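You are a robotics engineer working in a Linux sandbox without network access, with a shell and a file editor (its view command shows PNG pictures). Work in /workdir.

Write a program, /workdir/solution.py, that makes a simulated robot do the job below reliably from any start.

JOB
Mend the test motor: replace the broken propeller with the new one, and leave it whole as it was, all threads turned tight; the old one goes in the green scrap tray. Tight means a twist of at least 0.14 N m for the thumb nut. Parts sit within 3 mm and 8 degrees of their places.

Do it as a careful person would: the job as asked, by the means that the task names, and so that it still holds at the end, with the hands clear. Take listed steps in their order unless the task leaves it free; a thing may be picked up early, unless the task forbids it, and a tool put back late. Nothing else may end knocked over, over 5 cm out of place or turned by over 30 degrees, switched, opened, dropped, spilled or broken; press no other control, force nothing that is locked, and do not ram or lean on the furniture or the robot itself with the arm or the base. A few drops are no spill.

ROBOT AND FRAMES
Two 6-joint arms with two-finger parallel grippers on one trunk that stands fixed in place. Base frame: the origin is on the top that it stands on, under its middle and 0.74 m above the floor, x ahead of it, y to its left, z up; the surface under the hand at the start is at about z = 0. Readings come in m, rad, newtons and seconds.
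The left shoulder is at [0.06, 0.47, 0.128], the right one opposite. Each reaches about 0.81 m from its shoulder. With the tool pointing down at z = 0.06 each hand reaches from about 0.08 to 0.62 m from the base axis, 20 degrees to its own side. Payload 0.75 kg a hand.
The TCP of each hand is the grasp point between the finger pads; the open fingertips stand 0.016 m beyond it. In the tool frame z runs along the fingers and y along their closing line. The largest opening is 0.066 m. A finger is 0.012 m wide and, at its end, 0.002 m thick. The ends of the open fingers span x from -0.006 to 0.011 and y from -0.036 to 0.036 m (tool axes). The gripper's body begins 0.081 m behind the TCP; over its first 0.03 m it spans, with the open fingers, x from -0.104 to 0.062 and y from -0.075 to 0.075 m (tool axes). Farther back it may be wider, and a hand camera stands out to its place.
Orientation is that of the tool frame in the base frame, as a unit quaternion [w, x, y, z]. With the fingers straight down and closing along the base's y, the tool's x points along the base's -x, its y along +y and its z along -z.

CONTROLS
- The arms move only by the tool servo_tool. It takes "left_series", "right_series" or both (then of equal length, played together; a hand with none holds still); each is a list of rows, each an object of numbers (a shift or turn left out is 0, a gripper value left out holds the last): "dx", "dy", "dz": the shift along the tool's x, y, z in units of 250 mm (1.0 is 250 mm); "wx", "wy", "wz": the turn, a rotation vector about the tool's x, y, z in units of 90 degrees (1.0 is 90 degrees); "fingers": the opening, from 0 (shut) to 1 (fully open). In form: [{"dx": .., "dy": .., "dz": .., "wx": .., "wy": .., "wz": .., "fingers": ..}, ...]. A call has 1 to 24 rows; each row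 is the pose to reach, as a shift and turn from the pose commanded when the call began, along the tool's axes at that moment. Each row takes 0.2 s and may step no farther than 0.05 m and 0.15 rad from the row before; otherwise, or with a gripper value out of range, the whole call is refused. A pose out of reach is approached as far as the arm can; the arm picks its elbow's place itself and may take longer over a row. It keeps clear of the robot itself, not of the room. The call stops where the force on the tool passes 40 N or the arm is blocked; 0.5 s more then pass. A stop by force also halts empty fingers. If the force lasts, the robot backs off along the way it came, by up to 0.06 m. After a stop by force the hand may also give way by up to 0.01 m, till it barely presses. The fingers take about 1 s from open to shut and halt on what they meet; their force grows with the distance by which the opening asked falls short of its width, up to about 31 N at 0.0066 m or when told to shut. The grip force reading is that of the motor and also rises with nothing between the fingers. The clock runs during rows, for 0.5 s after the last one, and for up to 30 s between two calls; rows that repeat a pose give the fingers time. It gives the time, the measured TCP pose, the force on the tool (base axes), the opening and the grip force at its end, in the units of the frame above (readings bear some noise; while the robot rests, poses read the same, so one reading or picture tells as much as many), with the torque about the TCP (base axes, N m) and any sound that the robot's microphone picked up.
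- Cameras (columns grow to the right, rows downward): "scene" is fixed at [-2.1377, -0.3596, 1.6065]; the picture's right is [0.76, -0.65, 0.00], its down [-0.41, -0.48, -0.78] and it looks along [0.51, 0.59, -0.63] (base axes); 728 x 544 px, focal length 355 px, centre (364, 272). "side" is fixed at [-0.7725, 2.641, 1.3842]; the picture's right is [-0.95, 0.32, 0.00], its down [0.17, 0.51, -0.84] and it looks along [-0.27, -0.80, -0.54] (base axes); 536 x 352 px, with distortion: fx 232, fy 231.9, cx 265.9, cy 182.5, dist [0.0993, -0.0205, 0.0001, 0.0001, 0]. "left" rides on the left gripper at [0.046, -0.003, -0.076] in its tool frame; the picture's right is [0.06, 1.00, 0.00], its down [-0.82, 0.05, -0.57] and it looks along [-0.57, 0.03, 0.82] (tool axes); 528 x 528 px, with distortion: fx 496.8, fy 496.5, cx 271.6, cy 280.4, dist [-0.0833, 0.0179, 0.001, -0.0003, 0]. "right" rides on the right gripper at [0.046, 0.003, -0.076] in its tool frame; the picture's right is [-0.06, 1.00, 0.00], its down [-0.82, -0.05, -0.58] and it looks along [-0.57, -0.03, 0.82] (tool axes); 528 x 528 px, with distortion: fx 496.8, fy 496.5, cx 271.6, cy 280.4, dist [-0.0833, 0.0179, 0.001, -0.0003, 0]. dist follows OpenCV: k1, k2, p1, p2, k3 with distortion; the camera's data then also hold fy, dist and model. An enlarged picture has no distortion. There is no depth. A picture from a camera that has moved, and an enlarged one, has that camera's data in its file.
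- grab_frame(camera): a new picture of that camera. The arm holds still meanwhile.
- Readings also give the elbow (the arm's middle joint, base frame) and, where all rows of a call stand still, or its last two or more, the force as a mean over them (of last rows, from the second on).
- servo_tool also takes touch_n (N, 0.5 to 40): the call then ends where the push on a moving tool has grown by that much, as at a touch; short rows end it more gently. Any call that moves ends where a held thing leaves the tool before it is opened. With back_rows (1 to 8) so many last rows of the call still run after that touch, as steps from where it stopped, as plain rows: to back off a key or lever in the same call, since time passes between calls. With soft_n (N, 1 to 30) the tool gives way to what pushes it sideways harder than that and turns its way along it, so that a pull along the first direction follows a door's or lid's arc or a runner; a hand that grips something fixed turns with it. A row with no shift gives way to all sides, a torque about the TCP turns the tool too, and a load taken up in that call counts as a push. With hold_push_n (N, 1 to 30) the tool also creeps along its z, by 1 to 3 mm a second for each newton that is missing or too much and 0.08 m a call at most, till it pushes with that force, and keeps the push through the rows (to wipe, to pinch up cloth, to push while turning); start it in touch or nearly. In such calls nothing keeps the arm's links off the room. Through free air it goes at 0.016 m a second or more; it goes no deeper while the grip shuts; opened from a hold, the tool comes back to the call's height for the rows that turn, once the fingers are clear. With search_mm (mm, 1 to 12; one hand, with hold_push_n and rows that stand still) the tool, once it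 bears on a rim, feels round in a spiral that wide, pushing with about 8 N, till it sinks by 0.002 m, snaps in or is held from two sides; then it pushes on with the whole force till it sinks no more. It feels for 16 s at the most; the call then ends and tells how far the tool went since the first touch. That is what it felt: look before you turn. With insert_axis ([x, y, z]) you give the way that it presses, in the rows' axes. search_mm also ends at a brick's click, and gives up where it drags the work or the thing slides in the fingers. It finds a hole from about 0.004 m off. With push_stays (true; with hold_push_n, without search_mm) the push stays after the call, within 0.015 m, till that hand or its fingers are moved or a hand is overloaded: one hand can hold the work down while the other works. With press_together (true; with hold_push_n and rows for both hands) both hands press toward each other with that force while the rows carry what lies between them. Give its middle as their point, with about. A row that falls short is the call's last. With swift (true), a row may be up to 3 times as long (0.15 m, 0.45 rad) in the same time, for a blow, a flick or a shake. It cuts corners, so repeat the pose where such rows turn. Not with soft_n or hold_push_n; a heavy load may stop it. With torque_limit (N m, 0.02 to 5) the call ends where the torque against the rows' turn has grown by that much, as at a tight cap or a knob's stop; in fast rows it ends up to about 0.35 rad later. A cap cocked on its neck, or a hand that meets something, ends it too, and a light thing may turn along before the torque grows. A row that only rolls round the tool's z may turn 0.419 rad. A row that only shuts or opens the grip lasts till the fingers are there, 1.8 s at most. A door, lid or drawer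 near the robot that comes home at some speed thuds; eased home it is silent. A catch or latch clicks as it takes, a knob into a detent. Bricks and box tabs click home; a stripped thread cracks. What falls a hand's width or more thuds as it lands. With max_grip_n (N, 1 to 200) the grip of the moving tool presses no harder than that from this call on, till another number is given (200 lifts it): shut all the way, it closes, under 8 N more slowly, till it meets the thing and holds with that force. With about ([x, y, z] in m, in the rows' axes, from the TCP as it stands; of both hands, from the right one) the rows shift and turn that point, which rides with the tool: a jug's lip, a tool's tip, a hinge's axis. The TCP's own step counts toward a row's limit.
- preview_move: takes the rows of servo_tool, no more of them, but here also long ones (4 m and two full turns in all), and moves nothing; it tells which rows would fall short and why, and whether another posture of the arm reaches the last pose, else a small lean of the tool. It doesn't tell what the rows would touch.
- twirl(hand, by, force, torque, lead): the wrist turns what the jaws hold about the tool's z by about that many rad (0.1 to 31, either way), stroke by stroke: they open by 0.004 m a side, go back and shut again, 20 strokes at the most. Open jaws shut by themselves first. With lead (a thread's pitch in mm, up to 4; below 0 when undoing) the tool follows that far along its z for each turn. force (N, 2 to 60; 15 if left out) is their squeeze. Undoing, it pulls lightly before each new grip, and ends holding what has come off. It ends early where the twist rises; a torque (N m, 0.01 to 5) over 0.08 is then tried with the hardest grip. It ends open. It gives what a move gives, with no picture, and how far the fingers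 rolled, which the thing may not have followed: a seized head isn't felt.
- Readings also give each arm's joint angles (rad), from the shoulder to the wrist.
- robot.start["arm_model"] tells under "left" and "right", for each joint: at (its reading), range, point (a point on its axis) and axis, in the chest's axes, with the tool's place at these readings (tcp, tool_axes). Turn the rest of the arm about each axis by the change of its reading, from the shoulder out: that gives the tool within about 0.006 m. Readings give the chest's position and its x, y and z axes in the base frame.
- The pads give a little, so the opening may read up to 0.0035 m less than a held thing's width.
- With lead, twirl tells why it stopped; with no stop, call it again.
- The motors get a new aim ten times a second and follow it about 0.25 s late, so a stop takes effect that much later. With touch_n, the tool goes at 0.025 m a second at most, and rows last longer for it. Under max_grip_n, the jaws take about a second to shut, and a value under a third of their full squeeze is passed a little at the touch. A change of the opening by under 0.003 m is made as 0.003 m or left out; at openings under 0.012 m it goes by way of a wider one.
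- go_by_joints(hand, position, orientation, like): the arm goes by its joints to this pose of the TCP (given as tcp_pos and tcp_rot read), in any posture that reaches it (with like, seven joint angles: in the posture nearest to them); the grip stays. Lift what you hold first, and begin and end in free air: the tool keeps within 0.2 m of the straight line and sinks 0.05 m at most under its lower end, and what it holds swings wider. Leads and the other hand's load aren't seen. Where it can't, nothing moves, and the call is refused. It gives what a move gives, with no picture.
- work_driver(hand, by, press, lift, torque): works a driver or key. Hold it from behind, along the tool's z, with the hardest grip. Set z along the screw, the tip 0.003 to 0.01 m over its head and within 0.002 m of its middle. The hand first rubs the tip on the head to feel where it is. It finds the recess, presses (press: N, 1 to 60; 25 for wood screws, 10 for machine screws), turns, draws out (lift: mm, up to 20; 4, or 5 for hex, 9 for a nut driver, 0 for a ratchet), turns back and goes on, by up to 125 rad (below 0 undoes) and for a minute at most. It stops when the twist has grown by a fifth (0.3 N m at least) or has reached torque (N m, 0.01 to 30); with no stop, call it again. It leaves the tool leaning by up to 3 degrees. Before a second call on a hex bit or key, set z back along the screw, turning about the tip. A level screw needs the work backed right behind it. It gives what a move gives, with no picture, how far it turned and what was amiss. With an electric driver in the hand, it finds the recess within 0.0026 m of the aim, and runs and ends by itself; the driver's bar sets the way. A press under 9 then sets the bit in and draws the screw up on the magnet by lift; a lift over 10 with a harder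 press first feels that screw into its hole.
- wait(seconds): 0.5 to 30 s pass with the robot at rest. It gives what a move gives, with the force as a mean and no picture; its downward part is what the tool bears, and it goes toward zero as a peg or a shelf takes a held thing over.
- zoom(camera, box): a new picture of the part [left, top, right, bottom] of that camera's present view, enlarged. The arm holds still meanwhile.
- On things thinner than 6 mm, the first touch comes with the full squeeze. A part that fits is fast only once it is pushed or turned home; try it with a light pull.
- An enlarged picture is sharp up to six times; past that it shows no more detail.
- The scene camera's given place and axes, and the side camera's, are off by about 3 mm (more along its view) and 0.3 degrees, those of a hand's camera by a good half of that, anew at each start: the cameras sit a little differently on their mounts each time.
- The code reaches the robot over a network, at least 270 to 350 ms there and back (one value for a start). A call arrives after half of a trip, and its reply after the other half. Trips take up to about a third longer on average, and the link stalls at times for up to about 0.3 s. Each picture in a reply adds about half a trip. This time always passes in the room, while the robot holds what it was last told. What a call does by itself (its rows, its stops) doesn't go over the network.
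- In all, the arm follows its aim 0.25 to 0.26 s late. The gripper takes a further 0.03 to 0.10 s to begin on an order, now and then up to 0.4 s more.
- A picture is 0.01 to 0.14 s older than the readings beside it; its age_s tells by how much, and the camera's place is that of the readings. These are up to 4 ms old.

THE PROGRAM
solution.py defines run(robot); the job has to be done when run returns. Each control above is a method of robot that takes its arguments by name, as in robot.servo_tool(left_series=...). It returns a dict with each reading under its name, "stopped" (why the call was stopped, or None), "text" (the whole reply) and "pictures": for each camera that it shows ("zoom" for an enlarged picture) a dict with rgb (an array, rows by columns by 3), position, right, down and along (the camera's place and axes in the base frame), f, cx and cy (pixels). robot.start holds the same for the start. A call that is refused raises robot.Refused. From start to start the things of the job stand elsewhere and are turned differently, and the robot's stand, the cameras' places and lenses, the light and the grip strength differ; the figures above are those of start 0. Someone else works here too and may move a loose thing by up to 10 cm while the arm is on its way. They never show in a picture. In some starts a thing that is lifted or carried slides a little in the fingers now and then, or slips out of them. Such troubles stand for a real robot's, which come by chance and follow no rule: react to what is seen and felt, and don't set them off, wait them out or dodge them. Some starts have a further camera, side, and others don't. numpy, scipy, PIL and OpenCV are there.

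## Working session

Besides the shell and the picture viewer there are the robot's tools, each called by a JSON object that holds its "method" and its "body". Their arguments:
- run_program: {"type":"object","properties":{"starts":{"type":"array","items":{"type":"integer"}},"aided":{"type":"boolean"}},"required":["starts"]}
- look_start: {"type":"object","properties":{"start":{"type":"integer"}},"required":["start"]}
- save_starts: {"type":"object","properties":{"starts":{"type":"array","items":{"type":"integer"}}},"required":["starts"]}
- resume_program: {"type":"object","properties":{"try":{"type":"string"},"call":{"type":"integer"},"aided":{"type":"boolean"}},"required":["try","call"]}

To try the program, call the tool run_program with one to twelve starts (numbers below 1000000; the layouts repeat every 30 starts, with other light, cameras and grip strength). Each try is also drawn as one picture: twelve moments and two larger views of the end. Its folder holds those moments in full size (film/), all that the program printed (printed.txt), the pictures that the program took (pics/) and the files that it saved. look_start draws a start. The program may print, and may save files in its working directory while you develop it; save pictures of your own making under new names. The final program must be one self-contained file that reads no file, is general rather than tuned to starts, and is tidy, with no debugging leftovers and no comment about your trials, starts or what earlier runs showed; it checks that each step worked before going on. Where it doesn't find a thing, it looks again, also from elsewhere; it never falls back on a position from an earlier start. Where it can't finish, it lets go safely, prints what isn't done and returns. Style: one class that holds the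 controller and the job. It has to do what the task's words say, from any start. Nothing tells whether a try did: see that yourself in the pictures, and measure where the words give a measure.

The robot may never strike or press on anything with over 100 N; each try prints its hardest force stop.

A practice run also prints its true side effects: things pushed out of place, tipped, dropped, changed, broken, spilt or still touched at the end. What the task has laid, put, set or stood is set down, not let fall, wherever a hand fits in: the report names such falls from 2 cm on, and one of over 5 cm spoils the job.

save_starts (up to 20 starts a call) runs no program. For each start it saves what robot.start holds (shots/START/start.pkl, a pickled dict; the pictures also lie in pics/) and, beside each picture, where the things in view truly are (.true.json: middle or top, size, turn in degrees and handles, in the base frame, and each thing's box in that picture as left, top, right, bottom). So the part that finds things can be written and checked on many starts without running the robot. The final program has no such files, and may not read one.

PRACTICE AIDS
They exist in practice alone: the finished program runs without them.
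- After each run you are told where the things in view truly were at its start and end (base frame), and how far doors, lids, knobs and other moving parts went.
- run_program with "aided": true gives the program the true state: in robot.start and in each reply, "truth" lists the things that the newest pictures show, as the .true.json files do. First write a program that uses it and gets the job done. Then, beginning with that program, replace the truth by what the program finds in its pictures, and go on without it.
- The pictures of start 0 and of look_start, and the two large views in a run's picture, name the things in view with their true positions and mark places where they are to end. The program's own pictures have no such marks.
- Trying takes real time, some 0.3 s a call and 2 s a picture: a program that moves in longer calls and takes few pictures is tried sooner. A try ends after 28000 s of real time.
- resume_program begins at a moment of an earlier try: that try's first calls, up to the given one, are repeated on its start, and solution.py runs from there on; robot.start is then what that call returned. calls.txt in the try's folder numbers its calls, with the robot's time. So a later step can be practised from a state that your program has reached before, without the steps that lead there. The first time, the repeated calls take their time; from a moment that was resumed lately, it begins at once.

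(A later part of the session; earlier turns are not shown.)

```bash
cd /workdir; cat src/20_see.py src/30_parts.py
```

```text
    # --------------------------------------------------------------------- cameras

    @staticmethod
    def camera_pose(picture):
        axes = np.array([picture["right"], picture["down"], picture["along"]], float)
        return np.array(picture["position"], float), square_up(axes.T)

    def look(self, hand):
        """A new picture, with the camera's believed pose and the channels that edges are sought in."""
        view = dict(self.robot.grab_frame(camera=hand)["pictures"][hand])
        self.prepare(view, hand)
        if hand not in self.calibrated and self.gap(hand) > FULL_GAP - 0.0005:
            self.calibrate_mount(view)
        return view

    def prepare(self, view, hand):
        rgb = cv2.GaussianBlur(view["rgb"].astype(np.float32), (0, 0), 0.7)
        pale = rgb[::4, ::4].reshape(-1, 3) + 1
        pale = pale[pale.min(1) > 0.6 * pale.max(1)]
        rgb *= 160 / np.median(pale[pale.sum(1) >= np.percentile(pale.sum(1), 60)], 0)   # the bench becomes grey
        r, g, b = np.moveaxis(rgb, 2, 0)
        view["smooth"] = rgb
        view["channels"] = np.dstack([(r + g + b) / 3, r - b, r - g,
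                                      60 * np.log((b + 6) / (r + 6)), 70 * np.log((g + 6) / (b + 6))])
        view["hand"], view["gap"] = hand, self.gap(hand)
        view["read"] = chain(self.camera_pose(view), invert(self.given_mount[hand]))
        view["pose"] = chain(self.corrected(hand, view["read"], self.read_joints(hand)), self.mount[hand])
        view["cover"] = self.hand_cover(view)
        return view

    @staticmethod
    def project(view, camera, points):
        """Pixels of points that are given in the same frame as the camera's pose."""
        p = (np.asarray(points) - camera[0]) @ camera[1]
        x, y = (p[..., i] / np.maximum(p[..., 2], 1e-3) for i in (0, 1))
        k1, k2, p1, p2, k3 = view.get("dist", np.zeros(5))
        r2 = np.minimum(x * x + y * y, 1.5)
        gain = 1 + r2 * (k1 + r2 * (k2 + r2 * k3))
        x, y = x * gain + 2 * p1 * x * y + p2 * (r2 + 2 * x * x), y * gain + p1 * (r2 + 2 * y * y) + 2 * p2 * x * y
        return np.stack([view["f"] * x + view["cx"], view.get("fy", view["f"]) * y + view["cy"]], -1) - 0.5

    @staticmethod
    def on_level(view, pixels, z):
        """Where the sight lines through these pixels meet the level z."""
        lens = np.array([[view["f"], 0, view["cx"]], [0, view.get("fy", view["f"]), view["cy"]], [0, 0, 1]])
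        flat = cv2.undistortPoints(np.reshape(pixels, (-1, 1, 2)) + 0.5, lens,
                                   np.array(view.get("dist", np.zeros(5)), float)).reshape(-1, 2)
        place, axes = view["pose"]
        rays = np.c_[flat, np.ones(len(flat))] @ axes.T
        return place + rays * ((z - place[2]) / np.minimum(rays[:, 2:], -0.05))

    def paint(self, mask, view, camera, points, value, grow):
        """Fill the outline of a convex body, widened by some pixels."""
        pixels = np.clip(self.project(view, camera, points), -3000, 3000)
        hull = cv2.convexHull(np.round(pixels).astype(np.int32))
        cv2.fillConvexPoly(mask, hull, value)
        cv2.polylines(mask, [hull], True, value, 2 * grow + 1)

    def hand_cover(self, view, grow=5):
        """A mask that is 9 where the fingers, and what they hold, are in the picture."""
        hand, mask = view["hand"], np.zeros(view["rgb"].shape[:2], np.uint8)
        outline = np.array([[9, 0, 16], [-2.2, 0, 16], [-13, 0, -55], [9, 2, 16], [14, 50, -38], [-5, 50, -60]]) * 1e-3
        for side in (-1, 1):
            points = (outline + [0, view["gap"] / 2, 0]) * [1, side, 1]
            self.paint(mask, view, self.mount[hand], points, 9, grow)
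        if self.held[hand]:
            for points in self.hulls(self.held[hand]):
                self.paint(mask, view, chain(invert(self.grip[hand]), self.mount[hand]), points, 9, grow + 3)
        return mask

    # ----------------------------------------------------------------- edge fitting

    @staticmethod
    def edge(points, along, rising, channel, layer):
        """Rows of an edge model: a point, the edge's way, the way in which the channel rises, and its layer."""
        n = len(points)
        return np.c_[points, np.broadcast_to(along, (n, 3)), np.broadcast_to(rising, (n, 3)),
                     np.full(n, channel), np.broadcast_to(layer, n)]

    def arc(self, eye, radius, z, rising, channel, layer, far=False, share=0.85, count=16):
        """The half of a level circle that faces the eye (or the far half); rising is (outward, upward)."""
        half = np.arccos(min(0.95, radius / np.hypot(*eye[:2])))
        middle, half = np.arctan2(eye[1], eye[0]) + far * np.pi, (np.pi - half if far else half)
        a = middle + np.linspace(-half, half, count) * share
        out = np.c_[np.cos(a), np.sin(a), 0 * a]
        return self.edge(out * radius + UP * z, np.cross(UP, out), out * rising[0] + UP * rising[1], channel, layer)

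    def flanks(self, eye, radii, heights, sign, channel, layer, count=20):
        """The outline of a turned body; with sign 1 the channel is higher on the body."""
        z = np.linspace(heights[0], heights[-1], count + 2)[1:-1]
        r, slope = np.interp(z, heights, radii), np.interp(z, heights, np.gradient(radii, heights))
        cosine = (r + slope * (eye[2] - z)) / np.hypot(*eye[:2])
        rows = []
        for side in (-1, 1):
            a = np.arctan2(eye[1], eye[0]) + side * np.arccos(np.clip(cosine, -1, 1))
            out = np.c_[np.cos(a), np.sin(a), 0 * a]
            points, normal = out * r[:, None] + z[:, None] * UP, out - slope[:, None] * UP
            rows.append(self.edge(points, unit(np.cross(normal, points - eye)), -sign * normal, channel,
                                  np.where(np.abs(cosine) < 0.98, layer, -1)))
        return np.vstack(rows)

    def find_edges(self, view, camera, edges, cover, reach):
        """For each model point: is it in sight, the edge found across it, the way across, and its weight."""
        pixels = self.project(view, camera, edges[:, :3])
        along = unit(self.project(view, camera, edges[:, :3] + 1e-4 * edges[:, 3:6]) - pixels)
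        rising = self.project(view, camera, edges[:, :3] + 1e-4 * edges[:, 6:9]) - pixels
        across = along[:, ::-1] * [-1, 1]
        across *= np.where((across * rising).sum(1) < 0, -1, 1)[:, None]
        size = np.array(cover.shape[::-1])
        u, v = np.clip(np.round(pixels).astype(int), 0, size - 1).T
        seen = ((pixels > 4) & (pixels < size - 4)).all(1) & (cover[v, u] <= edges[:, 10])
        steps, index = np.arange(-reach - 1.5, reach + 1.6, 0.5), np.arange(len(edges))
        profile = np.zeros((len(edges), len(steps)), np.float32)
        for channel in np.unique(edges[:, 9]).astype(int):
            own, image = edges[:, 9] == channel, np.ascontiguousarray(view["channels"][..., channel])
            for aside in (-2, -1, 0, 1, 2):
                at = ((pixels + aside * along)[own, None] + steps[:, None] * across[own, None]).astype(np.float32)
                profile[own] += cv2.remap(image, at[..., 0], at[..., 1], cv2.INTER_LINEAR,
                                          borderMode=cv2.BORDER_REPLICATE) / 5
        slope, steps = profile[:, 2:] - profile[:, :-2], steps[1:-1]
        peak = (slope[:, 1:-1] >= slope[:, :-2]) & (slope[:, 1:-1] > slope[:, 2:])
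        best = np.argmax(np.where(peak, slope[:, 1:-1] * np.exp(-0.5 * (steps[1:-1] / reach) ** 2), -1), 1)
        a, b, c = (slope[index, best + i] for i in range(3))
        offset = steps[best + 1] + 0.25 * np.clip((a - c) / np.minimum(a - 2 * b + c, -1e-6), -2, 2)
        weight = np.where(seen & peak[index, best] & (b > 2), np.minimum(b / 10, 1), 0)
        return seen, pixels + offset[:, None] * across, across, weight

    def fit(self, view, camera, model, pivot, spread, reaches, slack=0.4):
        """Fit the camera's pose in a body's frame to the picture.

        model(camera) gives the body's edges and the mask of what covers them; spread is the
        doubt of the first guess, as shifts and turns about the pivot, and slack that of the model,
        in pixels. Returns the pose, the number of edge points that agree with it, and the number in sight.
        """
        step, prior = np.zeros(6), np.diag((0.4 / np.asarray(spread)) ** 2)
        for reach in reaches:
            here = nudge(camera, step, pivot)
            edges, cover = model(here)
            seen, found, across, weight = self.find_edges(view, here, edges, cover, reach)

            def misses(trial):
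                return ((self.project(view, nudge(camera, trial, pivot), edges[:, :3]) - found) * across).sum(1)

            miss = misses(step)
            jacobian = np.array([(misses(step + d) - miss) / 1e-5 for d in np.eye(6) * 1e-5]).T
            for _ in range(5):
                w = weight / (1 + (miss / max(slack, reach / 5)) ** 2)
                step = step - np.linalg.solve(jacobian.T @ (w[:, None] * jacobian) + prior,
                                              jacobian.T @ (w * miss) + prior @ step)
                miss = misses(step)
        view["fit"] = (found - 0 * across, seen, weight, miss, cover, self.project(view, nudge(camera, step, pivot), edges[:, :3]))  # DEV
        return nudge(camera, step, pivot), int(((weight > 0) & (np.abs(miss) < 3 * slack)).sum()), int(seen.sum())

    def calibrate_mount(self, view):
        """Find how the camera sits on its hand, from the open fingers in its picture."""
        rows = []
        for k, (a, b) in enumerate(FINGER_LINES):
            share = np.linspace(*[(0.15, 0.85, 8), (0.08, 0.8, 14), (0.08, 0.6, 14)][k % 3])[:, None]
            rising = [1, 0, 1] if k % 3 == 2 else [0, -np.sign(a[1]), 0]
            rows.append(self.edge(a + share * (b - a), unit(b - a), rising, GREY, 0))
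        hand, model = view["hand"], (np.vstack(rows), np.zeros(view["rgb"].shape[:2], np.uint8))
        mount, good, _ = self.fit(view, self.mount[hand], lambda _: model, self.mount[hand][0],
                                  [0.002, 0.002, 0.003] + [0.003] * 3, (18, 12, 8, 4, 2.5))
        if good >= 58:
            self.mount[hand] = mount
            self.calibrated.add(hand)
            self.prepare(view, hand)
        print('   mount', hand, good, np.round(mount[0] * 1000, 2))  # DEV

    # ------------------------------------------------------------------- the stand

    def slab_edges(self, eye, slab, sign, layer, count):
        """The outline of a bevelled slab; a side that is seen at a grazing angle gives no clean edge."""
        rows = []
        for k in range(4):
            out = turn(UP * k * np.pi / 2)[:, 0]
            depth, width, (low, high, bevel) = slab[k % 2], slab[1 - k % 2], slab[2:]
            slant = (eye @ out - depth) / (eye[2] - high)
            centre = np.array([depth - bevel, low + bevel if slant > 0 else high - bevel])
            normal = unit(centre - [eye @ out, eye[2]])[::-1] * [-1, 1]
            rim = centre + bevel * normal
            along = np.cross(UP, out)
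            points = rim[0] * out + rim[1] * UP + np.linspace(-1, 1, count)[:, None] * (width - 0.004) * along
            rows.append(self.edge(points, along, sign * (normal[0] * out + normal[1] * UP), GREY,
                                  -1 if slab is BASE and -0.02 < slant < 0.45 else layer))
        return np.vstack(rows)

    def stand_model(self, view, camera):
        eye, cover = camera[0], np.zeros(view["rgb"].shape[:2], np.uint8)
        edges = [self.slab_edges(eye, BASE, 1, 0, 28), self.slab_edges(eye, FLANGE, -1, 1, 14),
                 self.arc(eye, BELL_R, BELL_LOW, (0, -1), ORANGE, 2),
                 self.arc(eye, BELL_R, BELL_HIGH, (0, 1), ORANGE, 2),
                 self.arc(eye, PLATE_R, PLATE_LOW, (0, -1), ORANGE, 3)]
        bodies = [(corners(0.028, 0.028, 0.06, 0.064), 1), (corners(0.016, 0.016, 0.018, 0.06), 1),
                  (np.vstack([ring(BELL_R, 0.064), ring(BELL_R, BELL_HIGH)]), 2),
                  (corners(0.008, 0.005, 0.06, 0.09) + [0.034, 0, 0], 2),
                  (np.vstack([ring(PLATE_R, PLATE_LOW), ring(PLATE_R, PLATE_HIGH)]), 3),
                  (corners(0.008, 0.008, 0.05, 0.072) - [0.026, 0, 0], 4)]
        if self.on_shaft:
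            bodies.append((corners(0.012, 0.115, 0.114, 0.124), 4))
        if "cone" in self.on_shaft:
            edges += [self.arc(eye, CONE_R[0], CONE_SEAT, (0, 1), RED, 5),
                      self.flanks(eye, CONE_R, CONE_Z + CONE_SEAT, 1, RED, 5)]
            bodies.append((np.vstack([ring(r, z + CONE_SEAT) for r, z in zip(CONE_R, CONE_Z)]), 5))
        for points, layer in bodies:
            self.paint(cover, view, camera, points, layer, 3)
        return np.vstack(edges), np.maximum(cover, view["cover"])

    def stand_hulls(self):
        """Convex bodies that together enclose the stand and what is on its shaft."""
        bodies = [corners(*BASE[:4]), corners(0.036, 0.03, 0.018, 0.075), corners(0.014, 0.008, 0.06, 0.09) + [0.036, 0, 0],
                  np.vstack([ring(0.022, 0.06), ring(0.022, 0.115), ring(0.014, 0.145), ring(SHAFT_R, SHAFT_TOP)])]
        if self.on_shaft:
            bodies.append(corners(0.014, BLADE, 0.113, 0.125))
        if "cone" in self.on_shaft:
            bodies.append(self.hulls("cone")[0] + UP * CONE_SEAT)
        return bodies

    def fit_stand(self, view, camera, spread, reaches):
        return self.fit(view, camera, lambda here: self.stand_model(view, here), UP * 0.12,
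                        [spread[0]] * 3 + [spread[1]] * 3, reaches)

    def search_stand(self, view, camera):
        """Fit the stand from a rough guess, by trying several leans about the propeller's hub."""
        best = (None, 0, 1)
        for lean in [(0, 0)] + [(a, b) for a in (-0.07, 0, 0.07) for b in (-0.07, 0, 0.07) if a or b]:
            guess = nudge(camera, np.r_[0, 0, 0, lean, 0], UP * 0.15)
            fitted = self.fit_stand(view, guess, (0.02, 0.1), (24, 16, 10, 6, 4, 2.5))
            best = max(best, fitted, key=lambda f: f[1])
            if best[1] > 0.85 * best[2] and best[1] > 120:
                break
        return best

    def accept(self, view, camera):
        """Take the camera's pose, as fitted in the stand's frame, as the truth."""
        hand, view["pose"] = view["hand"], (camera[0] + self.stand, camera[1])
        self.learn_error(hand, view["read"], chain(view["pose"], invert(self.mount[hand])))

    def track(self, view):
        """Correct the hand's pose by the stand in this picture; False if it is not clearly seen."""
        guess = (view["pose"][0] - self.stand, view["pose"][1])
        camera, good, seen = self.fit_stand(view, guess, (0.003, 0.01), (12, 7, 4, 2.5))
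        print('   track', good, seen, np.round(gap_between(guess, camera) * [1e3, 1e3, 1e3, 57.3, 57.3, 57.3], 2))  # DEV
        if good < 25 or good < 0.6 * seen:
            return False
        self.accept(view, camera)
        return True

    @staticmethod
    def blobs(mask, least):
        """The pixels (column, row) of each connected patch of at least that size, the largest first."""
        count, labels, stats, _ = cv2.connectedComponentsWithStats(mask.astype(np.uint8))
        order = [k for k in 1 + np.argsort(-stats[1:, 4]) if stats[k, 4] >= least]
        return [np.argwhere(labels == k)[:, ::-1].astype(float) for k in order]

    def find_stand(self, view):
        """Find the stand by its red cone, and calibrate the hand on it."""
        red = cv2.morphologyEx(self.colour(view["smooth"], "cone").astype(np.uint8), cv2.MORPH_CLOSE, np.ones((7, 7)))
        for blob in self.blobs(red, 2000)[:2]:
            foot = self.on_level(view, blob.mean(0), CONE_SEAT + 0.02)[0] * [1, 1, 0]
            camera, good, seen = self.search_stand(view, (view["pose"][0] - foot, view["pose"][1]))
            print('   find_stand', foot, good, seen)  # DEV
            if good > 110 and good > 0.75 * seen:
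                if self.stand is None:
                    self.stand = foot
                self.accept(view, camera)
                return True
        return False


    # ------------------------------------------------------------------- the parts

    @staticmethod
    def colour(rgb, name):
        """Which pixels have the colour of that thing."""
        r, g, b = np.moveaxis(rgb + 2, -1, 0)
        if name == "cone":
            return (g < 0.52 * r) & (b < 0.55 * r) & (r > 30)
        if name == "nut":
            return (b < 0.52 * g) & (g > 0.66 * r) & (g < 0.95 * r) & (r > 30)
        if name == "washer":
            return (b > 1.6 * r) & (b > 1.3 * g) & (b > 25)
        if name == "tray":
            return (g > 1.3 * r) & (g > 1.2 * b) & (g > 25)
        return (b < 0.74 * r) & (g > 0.6 * r) & (g < 0.92 * r) & (b > 0.5 * g) & (r > 35)

    @staticmethod
    def hulls(name):
        """Convex bodies that together enclose a part."""
        if name == "cone":
            return [np.vstack([ring(r, z) for r, z in zip(CONE_R, CONE_Z)])]
        bodies = [np.vstack([ring(RADIUS[name], 0), ring(RADIUS[name], HEIGHT[name])])]
        if name in PROPELLERS:
            bodies += [corners(0.015, 0.011, 0.002, 0.01) + [x, 0, 0] for x in np.linspace(-0.1, 0.1, 9)]
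        return bodies

    def part_edges(self, name, eye):
        channel, radius, top = CHANNEL[name], RADIUS[name], HEIGHT[name]
        if name == "cone":
            return np.vstack([self.arc(eye, radius, 0, (-0.5, 1), RED, 0, count=24),
                              self.flanks(eye, CONE_R, CONE_Z, 1, RED, 0)])
        out = ring(1, 0, 48)
        if name not in PROPELLERS:              # in a ratio of colours, blur draws the outline in a little
            radius -= 0.001 * np.linalg.norm(eye)
        rim, wall = out, out[out @ eye > 2 * radius]
        if name in PROPELLERS:                  # a hub shows only in outline, between its blades
            rim, wall = (a[np.abs(a[:, 0]) < 0.62] for a in (out[out @ eye < 2 * radius], wall))
        circles = ((rim, radius, top, -1), (wall, radius, NECK * (name == "nut"), -1), (out[::2], BORE_R, top, 1))
        rows = [self.edge(a * r + UP * z, np.cross(UP, a), sign * a, channel, 0) for a, r, z, sign in circles]
        for end, side in ((1, 1), (1, -1), (-1, 1), (-1, -1)) * (name in PROPELLERS):
            x, y, upper = BLADE_ROOT
            points = np.c_[end * x, end * side * y, np.where(side > 0, upper, 0.0012)]
            rows.append(self.edge(points, unit(np.gradient(points, axis=0)), [0, -end * side, 0], channel, 0))
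        return np.vstack(rows)

    def fit_part(self, view, name, pose, doubt, cover=None, share=0.6):
        """A part's pose as fitted to the picture, or None if it is not there.

        doubt is that of the guessed pose: sideways, in height and in its lean.
        """
        spread = np.r_[np.array(doubt)[[0, 0, 1, 2, 2]], 0.06 if name in PROPELLERS else 1e-4]
        cover = view["cover"] if cover is None else cover
        camera, pivot = chain(invert(pose), view["pose"]), UP * min(HEIGHT[name], 0.012)
        scale = 0.001 * view["f"] / np.linalg.norm(camera[0] - pivot)       # pixels to a millimetre
        reaches = np.maximum(np.array([2.5, 1.8, 1.2, 0.8, 0.5]) * scale, 2.5)
        camera, good, seen = self.fit(view, camera, lambda here: (self.part_edges(name, here[0]), cover),
                                      pivot, spread, reaches, slack=0.35 + 0.07 * scale)
        print('   fit_part', name, good, seen)  # DEV
        return chain(view["pose"], invert(camera)) if good >= 26 and good > share * seen else None

    def fit_grip(self, view):
        """Measure how the held part sits in the fingers; False if it is not clearly seen."""
        hand = view["hand"]
        name, tool = self.held[hand], chain(view["pose"], invert(self.mount[hand]))
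        guess, none = chain(tool, self.grip[hand]), np.zeros_like(view["cover"])
        guesses = [guess]
        if name in ("nut", "washer"):
            for blob in self.blobs(self.colour(view["smooth"], name), 5000)[:1]:
                middle = self.on_level(view, blob.mean(0), guess[0][2] + 0.7 * HEIGHT[name])[0]
                guesses.insert(0, (np.r_[middle[:2], guess[0][2]], guess[1]))
        guesses += [(guess[0] + tool[1][:, 0] * x, guess[1]) for x in (-0.003, 0.003, -0.006, 0.006)]
        for guess in guesses:
            pose = self.fit_part(view, name, guess, (0.002, 0.002, 0.05), none, 0.75)
            if pose:
                self.grip[hand] = chain(invert(tool), pose)
                view["cover"] = self.hand_cover(view)
                return True
        return False

    def plan(self, view, z):
        """The picture laid on the level z, cell by cell of the bench's map, and which cells are in sight."""
        place, cover = view["pose"][0], view["cover"].copy()
        for points in self.stand_hulls():
            self.paint(cover, view, (place - self.stand, view["pose"][1]), points, 9, 6)
        u, v = np.moveaxis(self.project(view, view["pose"], np.dstack([BENCH, np.full(BENCH.shape[:2], z)])), 2, 0)
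        u, v = u.astype(np.float32), v.astype(np.float32)
        seen = cv2.remap(cover, u, v, cv2.INTER_NEAREST, borderValue=9) == 0
        seen &= np.linalg.norm(BENCH - place[:2], axis=2) < 1.4 * (place[2] - z)
        return cv2.remap(view["smooth"], u, v, cv2.INTER_LINEAR) * seen[..., None], seen

    def map_bench(self, view):
        """Note which cells in sight are not bare bench."""
        bare, sight = True, True
        for z in (0.0, 0.02):
            rgb, seen = self.plan(view, z)
            bare, sight = bare & (rgb.min(2) > 0.78 * rgb.max(2)) & (rgb.max(2) > 58), sight & seen
        taken = cv2.morphologyEx((~bare & sight).astype(np.uint8), cv2.MORPH_OPEN, np.ones((4, 4))) > 0
        self.taken[sight] = taken[sight]

    def guesses(self, view, name, level):
        """Rough poses of what looks like that part, standing at that level."""
        if name not in PROPELLERS:
            rgb, _ = self.plan(view, level + min(0.8 * HEIGHT[name], 0.02))
            least = 0.45 * np.pi * (RADIUS[name] / CELL) ** 2
            patches = [BENCH[tuple(blob[:, ::-1].astype(int).T)] for blob in self.blobs(self.colour(rgb, name), least)]
            return [(np.r_[patch.mean(0), level], np.eye(3)) for patch in patches if len(patch) < 9 * least]
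        rgb, _ = self.plan(view, level + HEIGHT[name])
        wood, orange = self.colour(rgb, name), rgb[..., 0] - rgb[..., 2]
        radius = np.hypot(*np.mgrid[-7:8, -7:8]) * CELL
        around = cv2.erode(orange * wood, ((radius > 0.0058) & (radius < 0.0095)).astype(np.uint8))
        score, found = np.where(around > 15, around - cv2.blur(orange, (3, 3)), 0), []
        while score.max() > 5 and len(found) < 4:
            hub = BENCH[np.unravel_index(score.argmax(), score.shape)]
            away = (BENCH - hub) @ [1, 1j]
            blades = away[wood & (np.abs(away) > 0.02) & (np.abs(away) < 0.07)]
            if len(blades) > 150:
                found.append((np.r_[hub, level], turn(UP * np.angle((blades ** 2).sum()) / 2)))
            score[np.abs(away) < 0.012] = 0
        return found

    def find_part(self, view, name, near):
        """The part that is nearest to a place on the bench, as fitted to the picture; None if it is not seen."""
        for guess in sorted(self.guesses(view, name, near[2]), key=lambda g: np.linalg.norm(g[0] - near)):
            pose = self.fit_part(view, name, guess, (0.005, 0.002, 0.002))
            if pose:
                return pose[0], turn(UP * turn_of(pose[1])[2])
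        return None

    def find_tray(self, view):
        """The pose of the rectangle that best matches the green in sight, and whether the picture pins it down."""
        rgb, seen = self.plan(view, TRAY[2])
        green = self.colour(rgb, "tray")
        if green.sum() < 600:
            return None, False
        votes, best = (2.0 * green - seen).astype(np.float32), (-np.inf, None)
        pivot, box = np.argwhere(green).mean(0)[::-1], tuple(int(n) for n in TRAY[1::-1] / CELL)
        for angle in np.arange(-45, 46):
            spin = cv2.getRotationMatrix2D(tuple(pivot), -float(angle), 1)
            sums = cv2.boxFilter(cv2.warpAffine(votes, spin, votes.shape[::-1]), -1, box, normalize=False,
                                 borderType=cv2.BORDER_CONSTANT)
            cell = cv2.invertAffineTransform(spin) @ np.r_[np.argwhere(sums > sums.max() - 10).mean(0)[::-1], 1]
            pose = np.r_[BENCH[0, 0] + cell[::-1] * CELL, 0], turn(UP * np.radians(angle))
            best = max(best, (sums.max(), pose), key=lambda b: b[0])
        x, y = np.moveaxis(np.abs((BENCH - best[1][0][:2]) @ best[1][1][:2, :2]) - TRAY[:2] / 2, 2, 0)
        end = seen & ~green & (x > 0) & (x < 0.015) & (y < 0)
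        print('   tray', np.round(best[1][0], 4), np.degrees(turn_of(best[1][1]))[2], best[0], green.sum(), end.sum())  # DEV
        return best[1], best[0] > max(3000, 0.8 * green.sum()) and end.sum() > 250
```

```bash
cd /workdir; cat src/40_bench.py src/50_shaft.py
```

```text
    # ----------------------------------------------------------- work on the bench

    def obstacles(self):
        """Points (x, y, height) of the stand and of all that lies on the bench."""
        cells = BENCH[::3, ::3][self.taken[::3, ::3]]
        base = np.mgrid[-1:1:16j, -1:1:16j].reshape(2, -1).T * BASE[:2]
        stand = [np.c_[base, np.full(len(base), BASE[3])], ring(0.036, 0.07), ring(0.022, SHAFT_TOP)]
        if self.on_shaft:
            stand.append(np.linspace([-0.012, -BLADE, 0.125], [-0.012, BLADE, 0.125], 30))
        return np.vstack([np.c_[cells, np.full(len(cells), 0.036)], np.vstack(stand) + self.stand])

    @staticmethod
    def opening(name):
        return min(2 * RADIUS[name] + 0.021, FULL_GAP)

    def room(self, points, place, yaw, name):
        """By how much the open hand, down at a part, and the part itself clear these points."""
        x, y, height = ((points - place) @ turn(UP * yaw)).T
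        reach = self.opening(name) / 2 + 0.002 + np.clip(0.92 * height, 0, 0.05)
        fingers = np.maximum(np.abs(x) - 0.016, np.abs(y) - reach)
        body = np.where(height > 0.085, np.max([-0.065 - x, x - 0.107, np.abs(y) - 0.08], 0), 1)
        part = np.maximum(np.abs(x) - (BLADE if name in PROPELLERS else RADIUS[name]), np.abs(y) - RADIUS[name])
        return np.where(height > -0.005, np.min([fingers, body, part], 0), 1).min()

    def free_place(self, name):
        """A free place for a part: before the stand, and for the old propeller within both hands' reach."""
        relay = name == "old"
        wish = self.stand + ([-0.17, 0.105, 0] if relay else [-0.17, -0.02, 0])
        spots = np.mgrid[0.12:0.45:0.005, -0.52:wish[1] + (0.06 if relay else 0.035):0.005, 0:1].reshape(3, -1).T
        spots, points = spots[np.argsort(np.linalg.norm(spots - wish, axis=1))], self.obstacles()
        for margin in (0.014, 0.008, 0.003):
            for spot in spots:
                if self.room(points, spot, 0, name) > margin and all(
                        self.reaches(hand, (spot + [-0.008, 0, 0.02], DOWN))
                        and self.highest(hand, spot + [0.008, 0, CARRY], DOWN) for hand in ("right", "left")[:1 + relay]):
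                    return spot
        raise RuntimeError(f"there is no room for the {TITLE[name]}")

    def view_of(self, hand, place, height=0.2):
        """Go to where the hand's camera looks down on a place and take a picture; None if it is out of reach."""
        poses = [self.highest(hand, np.r_[place[0] - back, place[1], height], DOWN)
                 for back in (0.04, 0.02, 0, -0.02, 0.07, 0.11)]
        if not any(poses):
            return None
        self.travel(hand, max(filter(None, poses), key=lambda pose: min(pose[0][2], height - 0.03)))
        view = self.look(hand)
        self.map_bench(view)
        return view

    def seek(self, hand, name):
        """Look for a loose part where it was last, then all round there."""
        last = self.place[name]
        around = [(0, 0), (-0.08, 0), (0, -0.12), (0, 0.12), (0.12, 0), (-0.1, -0.14), (-0.1, 0.14),
                  (0.12, -0.14), (0.12, 0.14), (0, -0.26), (0, 0.26)]
        for offset in around:
            view = self.view_of(hand, last + np.r_[offset, 0])
            pose = view and self.find_part(view, name, last)
            if pose:
                self.place[name] = pose[0]
                return pose
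        raise RuntimeError(f"the {TITLE[name]} is nowhere to be seen")

    def grasp_for(self, hand, name, pose):
        """The hand's pose for taking a part: across a propeller's hub, else at the turn that has most room."""
        points = self.obstacles()
        points = points[(points[:, 2] != 0.036) | (np.hypot(*(points - pose[0])[:, :2].T) > 2.4 * RADIUS[name])]
        if name in PROPELLERS:
            yaws = [turn_of(pose[1])[2]]
        else:
            yaws = sorted(np.radians([0, 30, -30, 60, -60, 90, -90, 135, 180]),
                          key=lambda yaw: -min(self.room(points, pose[0], yaw, name), 0.004))
        for yaw in yaws:
            grasp = chain((pose[0], turn(UP * yaw)), invert(GRIP))
            if self.reaches(hand, grasp) and self.room(points[points[:, 2] != 0.036], pose[0], yaw, "washer") > 0:
                return grasp
        raise RuntimeError(f"the {hand} hand cannot get at the {TITLE[name]}")

    def holds(self, hand, name):
        return abs(self.gap(hand) - 2 * RADIUS[name] + 0.001) < 0.004

    def take(self, hand, name):
        """Shut the fingers on a part."""
        self.set_gap(hand, 0, max_grip_n=200)
        if not self.holds(hand, name):
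            raise RuntimeError(f"the fingers missed the {TITLE[name]}")
        self.held[hand], self.grip[hand] = name, GRIP

    def let_go(self, hand, gap):
        self.set_gap(hand, gap)
        self.held[hand] = None

    def pick(self, hand, name):
        """Find a loose part and take it up."""
        pose = self.seek(hand, name)
        hover = max(HEIGHT[name] + 0.008, 0.036)
        self.travel(hand, raised(self.grasp_for(hand, name, pose), hover), gap=self.opening(name))
        pose = self.find_part(self.look(hand), name, pose[0])
        if not pose:
            raise RuntimeError(f"the {TITLE[name]} is not where it was")
        self.place[name], grasp = pose[0], self.grasp_for(hand, name, pose)
        if np.hypot(*(grasp[0] - self.pose(hand)[0])[:2]) > 0.02:
            raise RuntimeError(f"the {TITLE[name]} has been moved")
        self.follow(hand, self.line(hand, [raised(grasp, hover - 0.01), raised(grasp, 0.004)], 0.04), touch_n=12)
        pose = self.fit_part(self.look(hand), name, pose, (0.003, 0.002, 0.002))
        if not pose:
            raise RuntimeError(f"the {TITLE[name]} is not between the fingers")
        self.settle(hand, (pose[0] - grasp[1] @ GRIP[0], grasp[1]), sideways=0.002, upward=0.0015, tries=3)
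        self.take(hand, name)
        self.move(hand, raised(self.pose(hand), 0.03), speed=0.04)

    def set_down(self, hand, pose, gap):
        """Lower the held part to this pose till it touches, let go and rise."""
        goal = chain(pose, invert(self.grip[hand]))
        self.move(hand, raised(goal, 0.06))
        self.move(hand, raised(goal, 0.014), speed=0.08)
        self.shift(hand, np.arange(1, 9)[:, None] * -0.0035 * UP, touch_n=6)
        foot = chain(self.pose(hand), self.grip[hand])[0]
        if foot[2] > pose[0][2] + 0.007:
            self.shift(hand, np.arange(1, 7)[:, None] * -0.0035 * UP, touch_n=8)
            foot = chain(self.pose(hand), self.grip[hand])[0]
        if foot[2] > pose[0][2] + 0.012:
            raise RuntimeError(f"something is under the {TITLE[self.held[hand]]}")
        self.place[self.held[hand]] = np.r_[foot[:2], pose[0][2]]
        self.let_go(hand, gap)
        self.move(hand, raised(self.pose(hand), 0.06), speed=0.08)

    def park(self, name):
        """Stand the right hand's part on a free place, which is looked at first."""
        for _ in range(4):
            spot = self.free_place(name)
            self.travel("right", self.highest("right", spot + [0.008, 0, CARRY], DOWN))
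            view = self.look("right")
            self.fit_grip(view)
            self.map_bench(view)
            if self.room(self.obstacles(), spot, 0, name) > 0.002:
                break
        else:
            raise RuntimeError(f"there is no room for the {TITLE[name]}")
        self.grip["right"] = self.grip["right"][0], DOWN
        self.set_down("right", (spot, np.eye(3)), self.opening(name))
        self.taken |= np.linalg.norm(BENCH - self.place[name][:2], axis=2) < RADIUS[name]

    def locate_tray(self):
        """Look at the tray with the left hand, from where it is thought to be."""
        for offset in ((0, 0), (0, 0), (-0.05, 0), (0, 0.1), (0, -0.1), (0.08, 0)):
            view = self.view_of("left", self.place["tray"] + np.r_[offset, 0] - [0.13, 0, 0], 0.26)
            pose, sure = self.find_tray(view) if view else (None, False)
            if pose:
                self.place["tray"] = pose[0]
            if sure:
                return pose, view
        raise RuntimeError("the scrap tray is nowhere to be seen")

    def lay_in_tray(self):
        pose, view = self.locate_tray()
        self.fit_grip(view)
        self.grip["left"] = self.grip["left"][0], DOWN
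        self.travel("left", raised(chain(pose, invert(self.grip["left"])), 0.09))
        self.set_down("left", raised(pose, 0.004), 2 * RADIUS["old"] + 0.007)

    # ------------------------------------------------------------ work on the shaft

    def watch(self):
        """A picture from the right hand, with the hand's pose corrected by the stand and the held part measured."""
        view = self.look("right")
        view["grip"] = bool(self.held["right"]) and self.fit_grip(view)
        view["tracked"] = self.track(view)
        return view

    def on_axis(self, name, z):
        """A part's pose on the shaft, with its foot at that height. Turned so, the fingers miss the blades."""
        return self.stand + UP * z, turn(UP * -np.pi / 2 * (name not in ("nut", "cone")))

    def foot(self):
        return chain(self.pose("right"), self.grip["right"])[0][2]

    def face_stand(self, gap=None):
        """Come before the stand and make sure of the hand's pose there."""
        for offset in ([-0.05, 0, 0.195], [-0.08, 0, 0.195], [-0.07, -0.04, 0.195]):
            self.travel("right", (self.stand + offset, DOWN), gap)
            view = self.watch()
            if view["tracked"]:
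                return view
        raise RuntimeError("the test stand is not clearly seen")

    def close_in(self, name, z, grip=GRIP):
        """Bring the open fingers round a part on the shaft."""
        goal = chain(self.on_axis(name, z), invert(grip))
        self.face_stand(self.opening(name))
        self.move("right", (np.r_[goal[0][:2], CARRY], goal[1]), raised(goal, 0.018), speed=0.08)
        self.watch()
        self.move("right", raised(goal, 0.002), speed=0.04)
        self.watch()
        self.settle("right", goal)

    def draw_off(self, name):
        """Pull the held part straight up, clear of the shaft."""
        self.move("right", raised(self.pose("right"), SHAFT_TOP + 0.01 - self.foot()), speed=0.03)
        if self.foot() < SHAFT_TOP + 0.002:
            raise RuntimeError(f"the {TITLE[name]} did not come off")
        self.on_shaft.remove(name)

    def stroke(self, to, gap, step=0.41, **options):
        """Set the fingers and roll the wrist to that angle; shut fingers follow the thread."""
        by = to - self.read_joints("right")[5]
        lead = self.read_pose("right")[1].T @ UP * -PITCH * by / (2 * np.pi) * (gap == 0)
        rows = [dict(self.row((lead * share, np.eye(3))), wz=float(by * share / (np.pi / 2)), fingers=gap / FULL_GAP)
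                for share in np.linspace(0, 1, int(abs(by) / step) + 2)]
        return self.call("servo_tool", right_series=rows, **options)["stopped"]

    def new_grip(self, angle, foot):
        """Let go of the nut, roll back to that angle, and keep the open fingers centred on it."""
        self.stroke(angle, 0.04)
        self.held["right"] = None
        view = self.watch()
        goal = self.stand + UP * (foot + NUT_GRIP[0][2]), upright(yaw_of(self.pose("right")[1]))
        self.settle("right", goal, sideways=0.0018, upward=0.0028)
        return view

    def is_free(self):
        """Whether the nut in the fingers follows a light pull; if not, the pull is taken back."""
        before = self.pose("right")[0][2]
        self.shift("right", [UP * 0.004, UP * 0.008])
        if self.pose("right")[0][2] > before + 0.003:
            return True
        self.shift("right", [UP * -0.004, UP * -0.008])
        return False

    def unscrew(self):
        """Turn the nut off its thread, stroke by stroke; it ends in the fingers."""
        self.close_in("nut", SEAT["nut"], NUT_GRIP)
        lead = PITCH * SWEEP / np.pi
        for count in range(14):
            self.new_grip(SWEEP, SEAT["nut"] + min(count * lead, THREAD))
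            self.stroke(-SWEEP, 0, max_grip_n=200)
            if not self.holds("right", "nut"):
                raise RuntimeError("the fingers missed the thumb nut")
            if (count + 1) * lead > THREAD and self.is_free():
                self.held["right"], self.grip["right"] = "nut", NUT_GRIP
                return
        raise RuntimeError("the thumb nut does not come off its thread")

    def take_off(self, name):
        if name == "nut":
            self.unscrew()
        else:
            self.close_in(name, SEAT[name])
            self.take("right", name)
        self.draw_off(name)

    def hold_above(self, name):
        """The hand's pose with the part above the shaft's tip; it makes up for the part's lean as its reach allows."""
        place, axes = self.grip["right"]
        lean = np.cross(axes[:, 2], DOWN[:, 2])
        for share in (0, 0.3, 0.6, 1):
            pose = chain(self.on_axis(name, SHAFT_TOP + 0.012), invert((place, turn(lean * share) @ axes)))
            if self.reaches("right", raised(pose, 0.008)):
                break
        return pose

    def over_shaft(self, name):
        """Hold the part just above the shaft's tip, true to its axis."""
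        self.face_stand()
        self.move("right", self.hold_above(name), speed=0.08)
        self.watch()
        self.settle("right", self.hold_above(name), sideways=0.0013, upward=0.007, tries=4)

    def press(self, force, **options):
        """Push straight down with that force."""
        axis = [float(a) for a in self.read_pose("right")[1].T @ -UP]
        stopped = self.call("servo_tool", right_series=[{}] * 3, hold_push_n=force, insert_axis=axis, **options)["stopped"]
        if not stopped:
            self.shift("right", [UP * 0.006, UP * 0.012])
        self.play["right"] = np.zeros(6)

    def lower(self, to):
        """Move the held part along the shaft's line till its foot should be at that height."""
        self.follow("right", self.line("right", [raised(self.pose("right"), to - self.foot())], 0.015))

    def thread_on(self, name, depth):
        """Get the held part's bore onto the shaft and lower it till its foot is at that height."""
        self.over_shaft(name)
        self.lower(SHAFT_TOP - 0.007)
        if SHAFT_TOP - 0.004 < self.foot() < SHAFT_TOP - 0.0015:
            self.lower(SHAFT_TOP - 0.009)
        if self.foot() > SHAFT_TOP - 0.004:
            self.press(4, search_mm=6)
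        if self.foot() > SHAFT_TOP - 0.004:
            raise RuntimeError(f"the {TITLE[name]} does not go onto the shaft")
        for _ in range(3):
            if self.foot() > depth + 0.002:
                self.lower(depth)

    def seen_on_shaft(self, view, name):
        """The pose of the topmost part on the shaft as fitted to the picture, or None if it is not there."""
        cover = view["cover"].copy()
        if name != "cone":
            shaft = np.vstack([ring(SHAFT_R, SEAT[name] + HEIGHT[name]), ring(SHAFT_R, SHAFT_TOP)])
            self.paint(cover, view, view["pose"], shaft + self.stand, 9, 2)
        for lift in (0, 0.004, 0.008, 0.013, 0.019, 0.025):
            pose = self.fit_part(view, name, self.on_axis(name, SEAT[name] + lift), (0.0003, 0.003, 0.002), cover, 0.7)
            if pose and np.hypot(*(pose[0] - self.stand)[:2]) < 0.002:
                return pose
        return None

    def leave_shaft(self, name):
        """Let go of a part on the shaft, rise, and measure where it is."""
        self.let_go("right", self.opening(name))
        self.on_shaft.append(name)
        self.move("right", raised(self.pose("right"), CARRY - self.pose("right")[0][2]), speed=0.06)
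        pose = self.seen_on_shaft(self.face_stand(), name)
        print('   ON SHAFT', name, pose and ((pose[0] - self.stand) * 1000, np.degrees(turn_of(pose[1]))))  # DEV
        return pose
```

```bash
cd /workdir; cat src/60_job.py src/90_dev.py x8.py x10.py x12.py
```

```text
    # --------------------------------------------------------------------- the job

    def rest_left(self):
        place = self.pose("left")[0]
        if place[1] < 0.3:
            self.travel("left", (np.array([0.22, 0.32, 0.27]), DOWN), FULL_GAP)

    def survey(self):
        """Find the test stand, calibrate the right hand on it, and map the bench before it."""
        self.rest_left()
        for x, y in ((0.24, -0.09), (0.22, -0.15), (0.24, -0.03), (0.2, -0.09), (0.3, -0.12), (0.24, -0.24)):
            self.move("right", (np.array([x, y, 0.25]), DOWN), gap=FULL_GAP)
            if self.find_stand(self.look("right")):
                break
        else:
            raise RuntimeError("the test stand is nowhere to be seen")
        for aside in (-0.16, 0.03):
            self.view_of("right", np.array([0.21, self.stand[1] + aside, 0]), 0.22)
        self.place["new"] = self.stand + [-0.06, -0.2, PEG_LEVEL]
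        self.place["tray"] = self.stand + [-0.04, 0.23, 0]

    def calibrate_left(self):
        for offset in ([-0.15, 0.12, 0.2], [-0.12, 0.15, 0.2], [-0.17, 0.09, 0.18]):
            pose = self.highest("left", self.stand + offset, upright(np.arctan2(-offset[1], -offset[0])))
            self.travel("left", pose, FULL_GAP)
            view = self.look("left")
            camera, good, seen = self.search_stand(view, (view["pose"][0] - self.stand, view["pose"][1]))
            print('   left', good, seen)  # DEV
            if good > 70 and good > 0.75 * seen:
                return self.accept(view, camera)
        raise RuntimeError("the left hand does not see the test stand")


import pickle, time, os
np.set_printoptions(precision=2, suppress=True, linewidth=200)
class Dev(MotorRepair):
    log = []; rec = []; quiet = False
    def call(self, name, **a):
        r = super().call(name, **a)
        self.ncall = getattr(self, 'ncall', 0) + 1
        h = a.get('hand') or ('left' if 'left_series' in a else 'right')
        self.rec.append(dict(n=self.ncall, hand=h, args=a, q=self.joints(h), pose=self.pose(h), F=r[h + '_contact_force'], T=r[h + '_torque'], play=self.play[h].copy(), stopped=r['stopped']))
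        if self.quiet: return r
        p, R = self.pose(h); tail = ' | '.join(r['text'].split('chest axes')[-1].strip().split('\n')[1:])
        n = len(a.get(h + '_series', [])); o = {k: v for k, v in a.items() if 'series' not in k and k != 'hand'}
        s = self.stand if self.stand is not None else np.zeros(3)
        print(f"#{self.ncall} [{r['clock']:.0f}] {name[:5]} {h[0]}{n} {o or ''} p={np.round((p - s) * 1000, 1)} r={np.round(np.degrees(turn_of(R @ DOWN.T)), 1)} F={r[h + '_contact_force']} q={np.round(self.joints(h)[:5]*1000).astype(int)} Tz={r[h + '_torque'][2]} gap={r[h + '_finger_gap'] * 1000:.1f} gf={r[h + '_grasp_force']} j7={r[h + '_joint angles'][6]} {tail}")
        return r
    def look(self, hand):
        self.ncall = getattr(self, 'ncall', 0) + 1
        real = self.robot; log = self.log; me = self
        class Spy:
            def grab_frame(s, camera):
                r = real.grab_frame(camera=camera)
                raw = dict(r['pictures'][camera]); raw['png'] = cv2.imencode('.png', raw.pop('rgb'), [cv2.IMWRITE_PNG_COMPRESSION, 1])[1]
                log.append(dict(pic=raw, hand=hand, tag=str(me.ncall), state=pickle.dumps(me.state()), truth=r.get('truth')))
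                print(f'#{me.ncall} look {len(log) - 1}')
                return r
        self.robot = Spy()
        try: return super().look(hand)
        finally: self.robot = real
    def fit_grip(self, view):
        ok = super().fit_grip(view); h = view['hand']; g = self.grip[h]
        print('   grip', ok, self.held[h], g[0] * 1000, 'lean', np.degrees(g[1][:2, 2]), 'yaw', np.degrees(np.arctan2(g[1][1, 0], -g[1][0, 0])).round(1))
        self.truth(TITLE[self.held[h]])
        return ok
    def zoom(self, hand, box):
        r = self.robot.zoom(camera=hand, box=box); self.ncall += 1
        self.log.append(dict(pic=dict(r['pictures']['zoom']), hand=hand, tag=str(self.ncall), state=pickle.dumps(self.state()), truth=r.get('truth')))
    def state(self):
        d = {k: v for k, v in self.__dict__.items() if k not in ('robot', 'now')}
        d['taken'] = np.packbits(self.taken)
        d['now'] = {k: v for k, v in self.now.items() if k not in ('pictures', 'text', 'truth')}
        return d
    def mark(self, name):
        pickle.dump(self.state(), open(f'state_{name}.pkl', 'wb')); print('MARK', name, 'call', self.ncall)
    def truth(self, *names):
        for t in (self.log[-1]['truth'] or []):
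            if any(n in t['name'] for n in names): print('   TRUTH', t['name'], t.get('centre'), 'yaw', t.get('yaw'), 'tilt', t.get('tilt'), t.get('foot_top_z'))
    @classmethod
    def load(cls, robot, path, index=None):
        d = pickle.load(open(path, 'rb'))
        s = cls.__new__(cls); s.__dict__.update(d if index is None else pickle.loads(d[index]['state'])); s.robot = robot
        s.taken = np.unpackbits(s.taken)[:BENCH[..., 0].size].reshape(BENCH.shape[:2]) > 0
        s.now.update({k: v for k, v in robot.start.items() if k != 'pictures'}); return s
    def save(self):
        pickle.dump(self.log, open('log.pkl', 'wb'))
def run(robot):
    import traceback
    try:
        experiment(robot)
    except Exception:
        print(traceback.format_exc())
    pickle.dump(Dev.log, open('log.pkl', 'wb')); pickle.dump(Dev.rec, open('rec.pkl', 'wb'))
def experiment(robot):
    j=Dev(robot)
    j.survey(); print('stand',j.stand); j.mark('s')
    for name in ('cone','nut','washer','old'):
        j.take_off(name); j.mark('off_'+name); j.park(name); print('PLACE',name,j.place[name]*1000); j.mark('park_'+name)
    j.view_of('right',j.place['new'])
    j.calibrate_left(); j.mark('left')
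    j.pick('left','old'); j.mark('lpick')
    j.lay_in_tray(); j.locate_tray(); j.truth('broken'); j.rest_left(); j.mark('tray')
    j.pick('right','new'); j.mark('new')
    j.over_shaft('new'); j.watch(); j.mark('over')
    j.press(8,search_mm=4); print('foot',j.foot()); j.watch(); j.mark('pressed')
def experiment(robot):
    j=Dev.load(robot,'/workdir/runs/023_start0/log.pkl',1); h='right'; j.ncall=180; S=j.stand
    j.thread_on('washer',SEAT['washer']); print('foot',j.foot()); j.leave_shaft('washer'); j.truth('new','washer'); j.mark('on_washer')
    j.pick(h,'nut'); j.thread_on('nut',0.138); print('foot',j.foot()); j.mark('on_nut')
    foot=0.14
    for k in range(11):
        v=j.new_grip(-SWEEP,foot); j.truth('nut','washer','new'); p=j.seen_on_shaft(v,'nut'); print('   NUT',p and (p[0]-j.stand)*1000); j.mark('n%d'%k)
        if j.stroke(SWEEP,0,max_grip_n=12,torque_limit=0.08): break
        foot=max(foot-0.0011,0.132)
    v=j.new_grip(0.5,0.132); j.truth('nut','washer','new'); p=j.seen_on_shaft(v,'nut'); print('   NUT',p and (p[0]-j.stand)*1000); j.mark('down')
def experiment(robot):
    j=Dev.load(robot,'/workdir/runs/025_start0/state_down.pkl'); h='right'; S=j.stand
    def see(angle):
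        v=j.new_grip(angle,0.132); j.truth('nut','washer','new','plate'); p=j.seen_on_shaft(v,'nut'); print('   NUT',p and (p[0]-j.stand)*1000)
    for lim in (0.12,0.2,0.2,0.3):
        j.stroke(1.3,0,step=0.06,max_grip_n=200,torque_limit=lim); see(0.5)
        j.mark('t%d'%j.ncall)
    j.set_gap(h,0)
    for i in range(14):
        r=j.robot.servo_tool(right_series=[dict(wz=-0.05/(np.pi/2))]); j.now.update(r); j.ncall+=1
        print('   j7 %.3f Tz %.2f gap %.1f'%(j.read_joints(h)[5],r['right_torque'][2],j.gap(h)*1000))
        if i%3==2: j.look(h); j.truth('nut')
```

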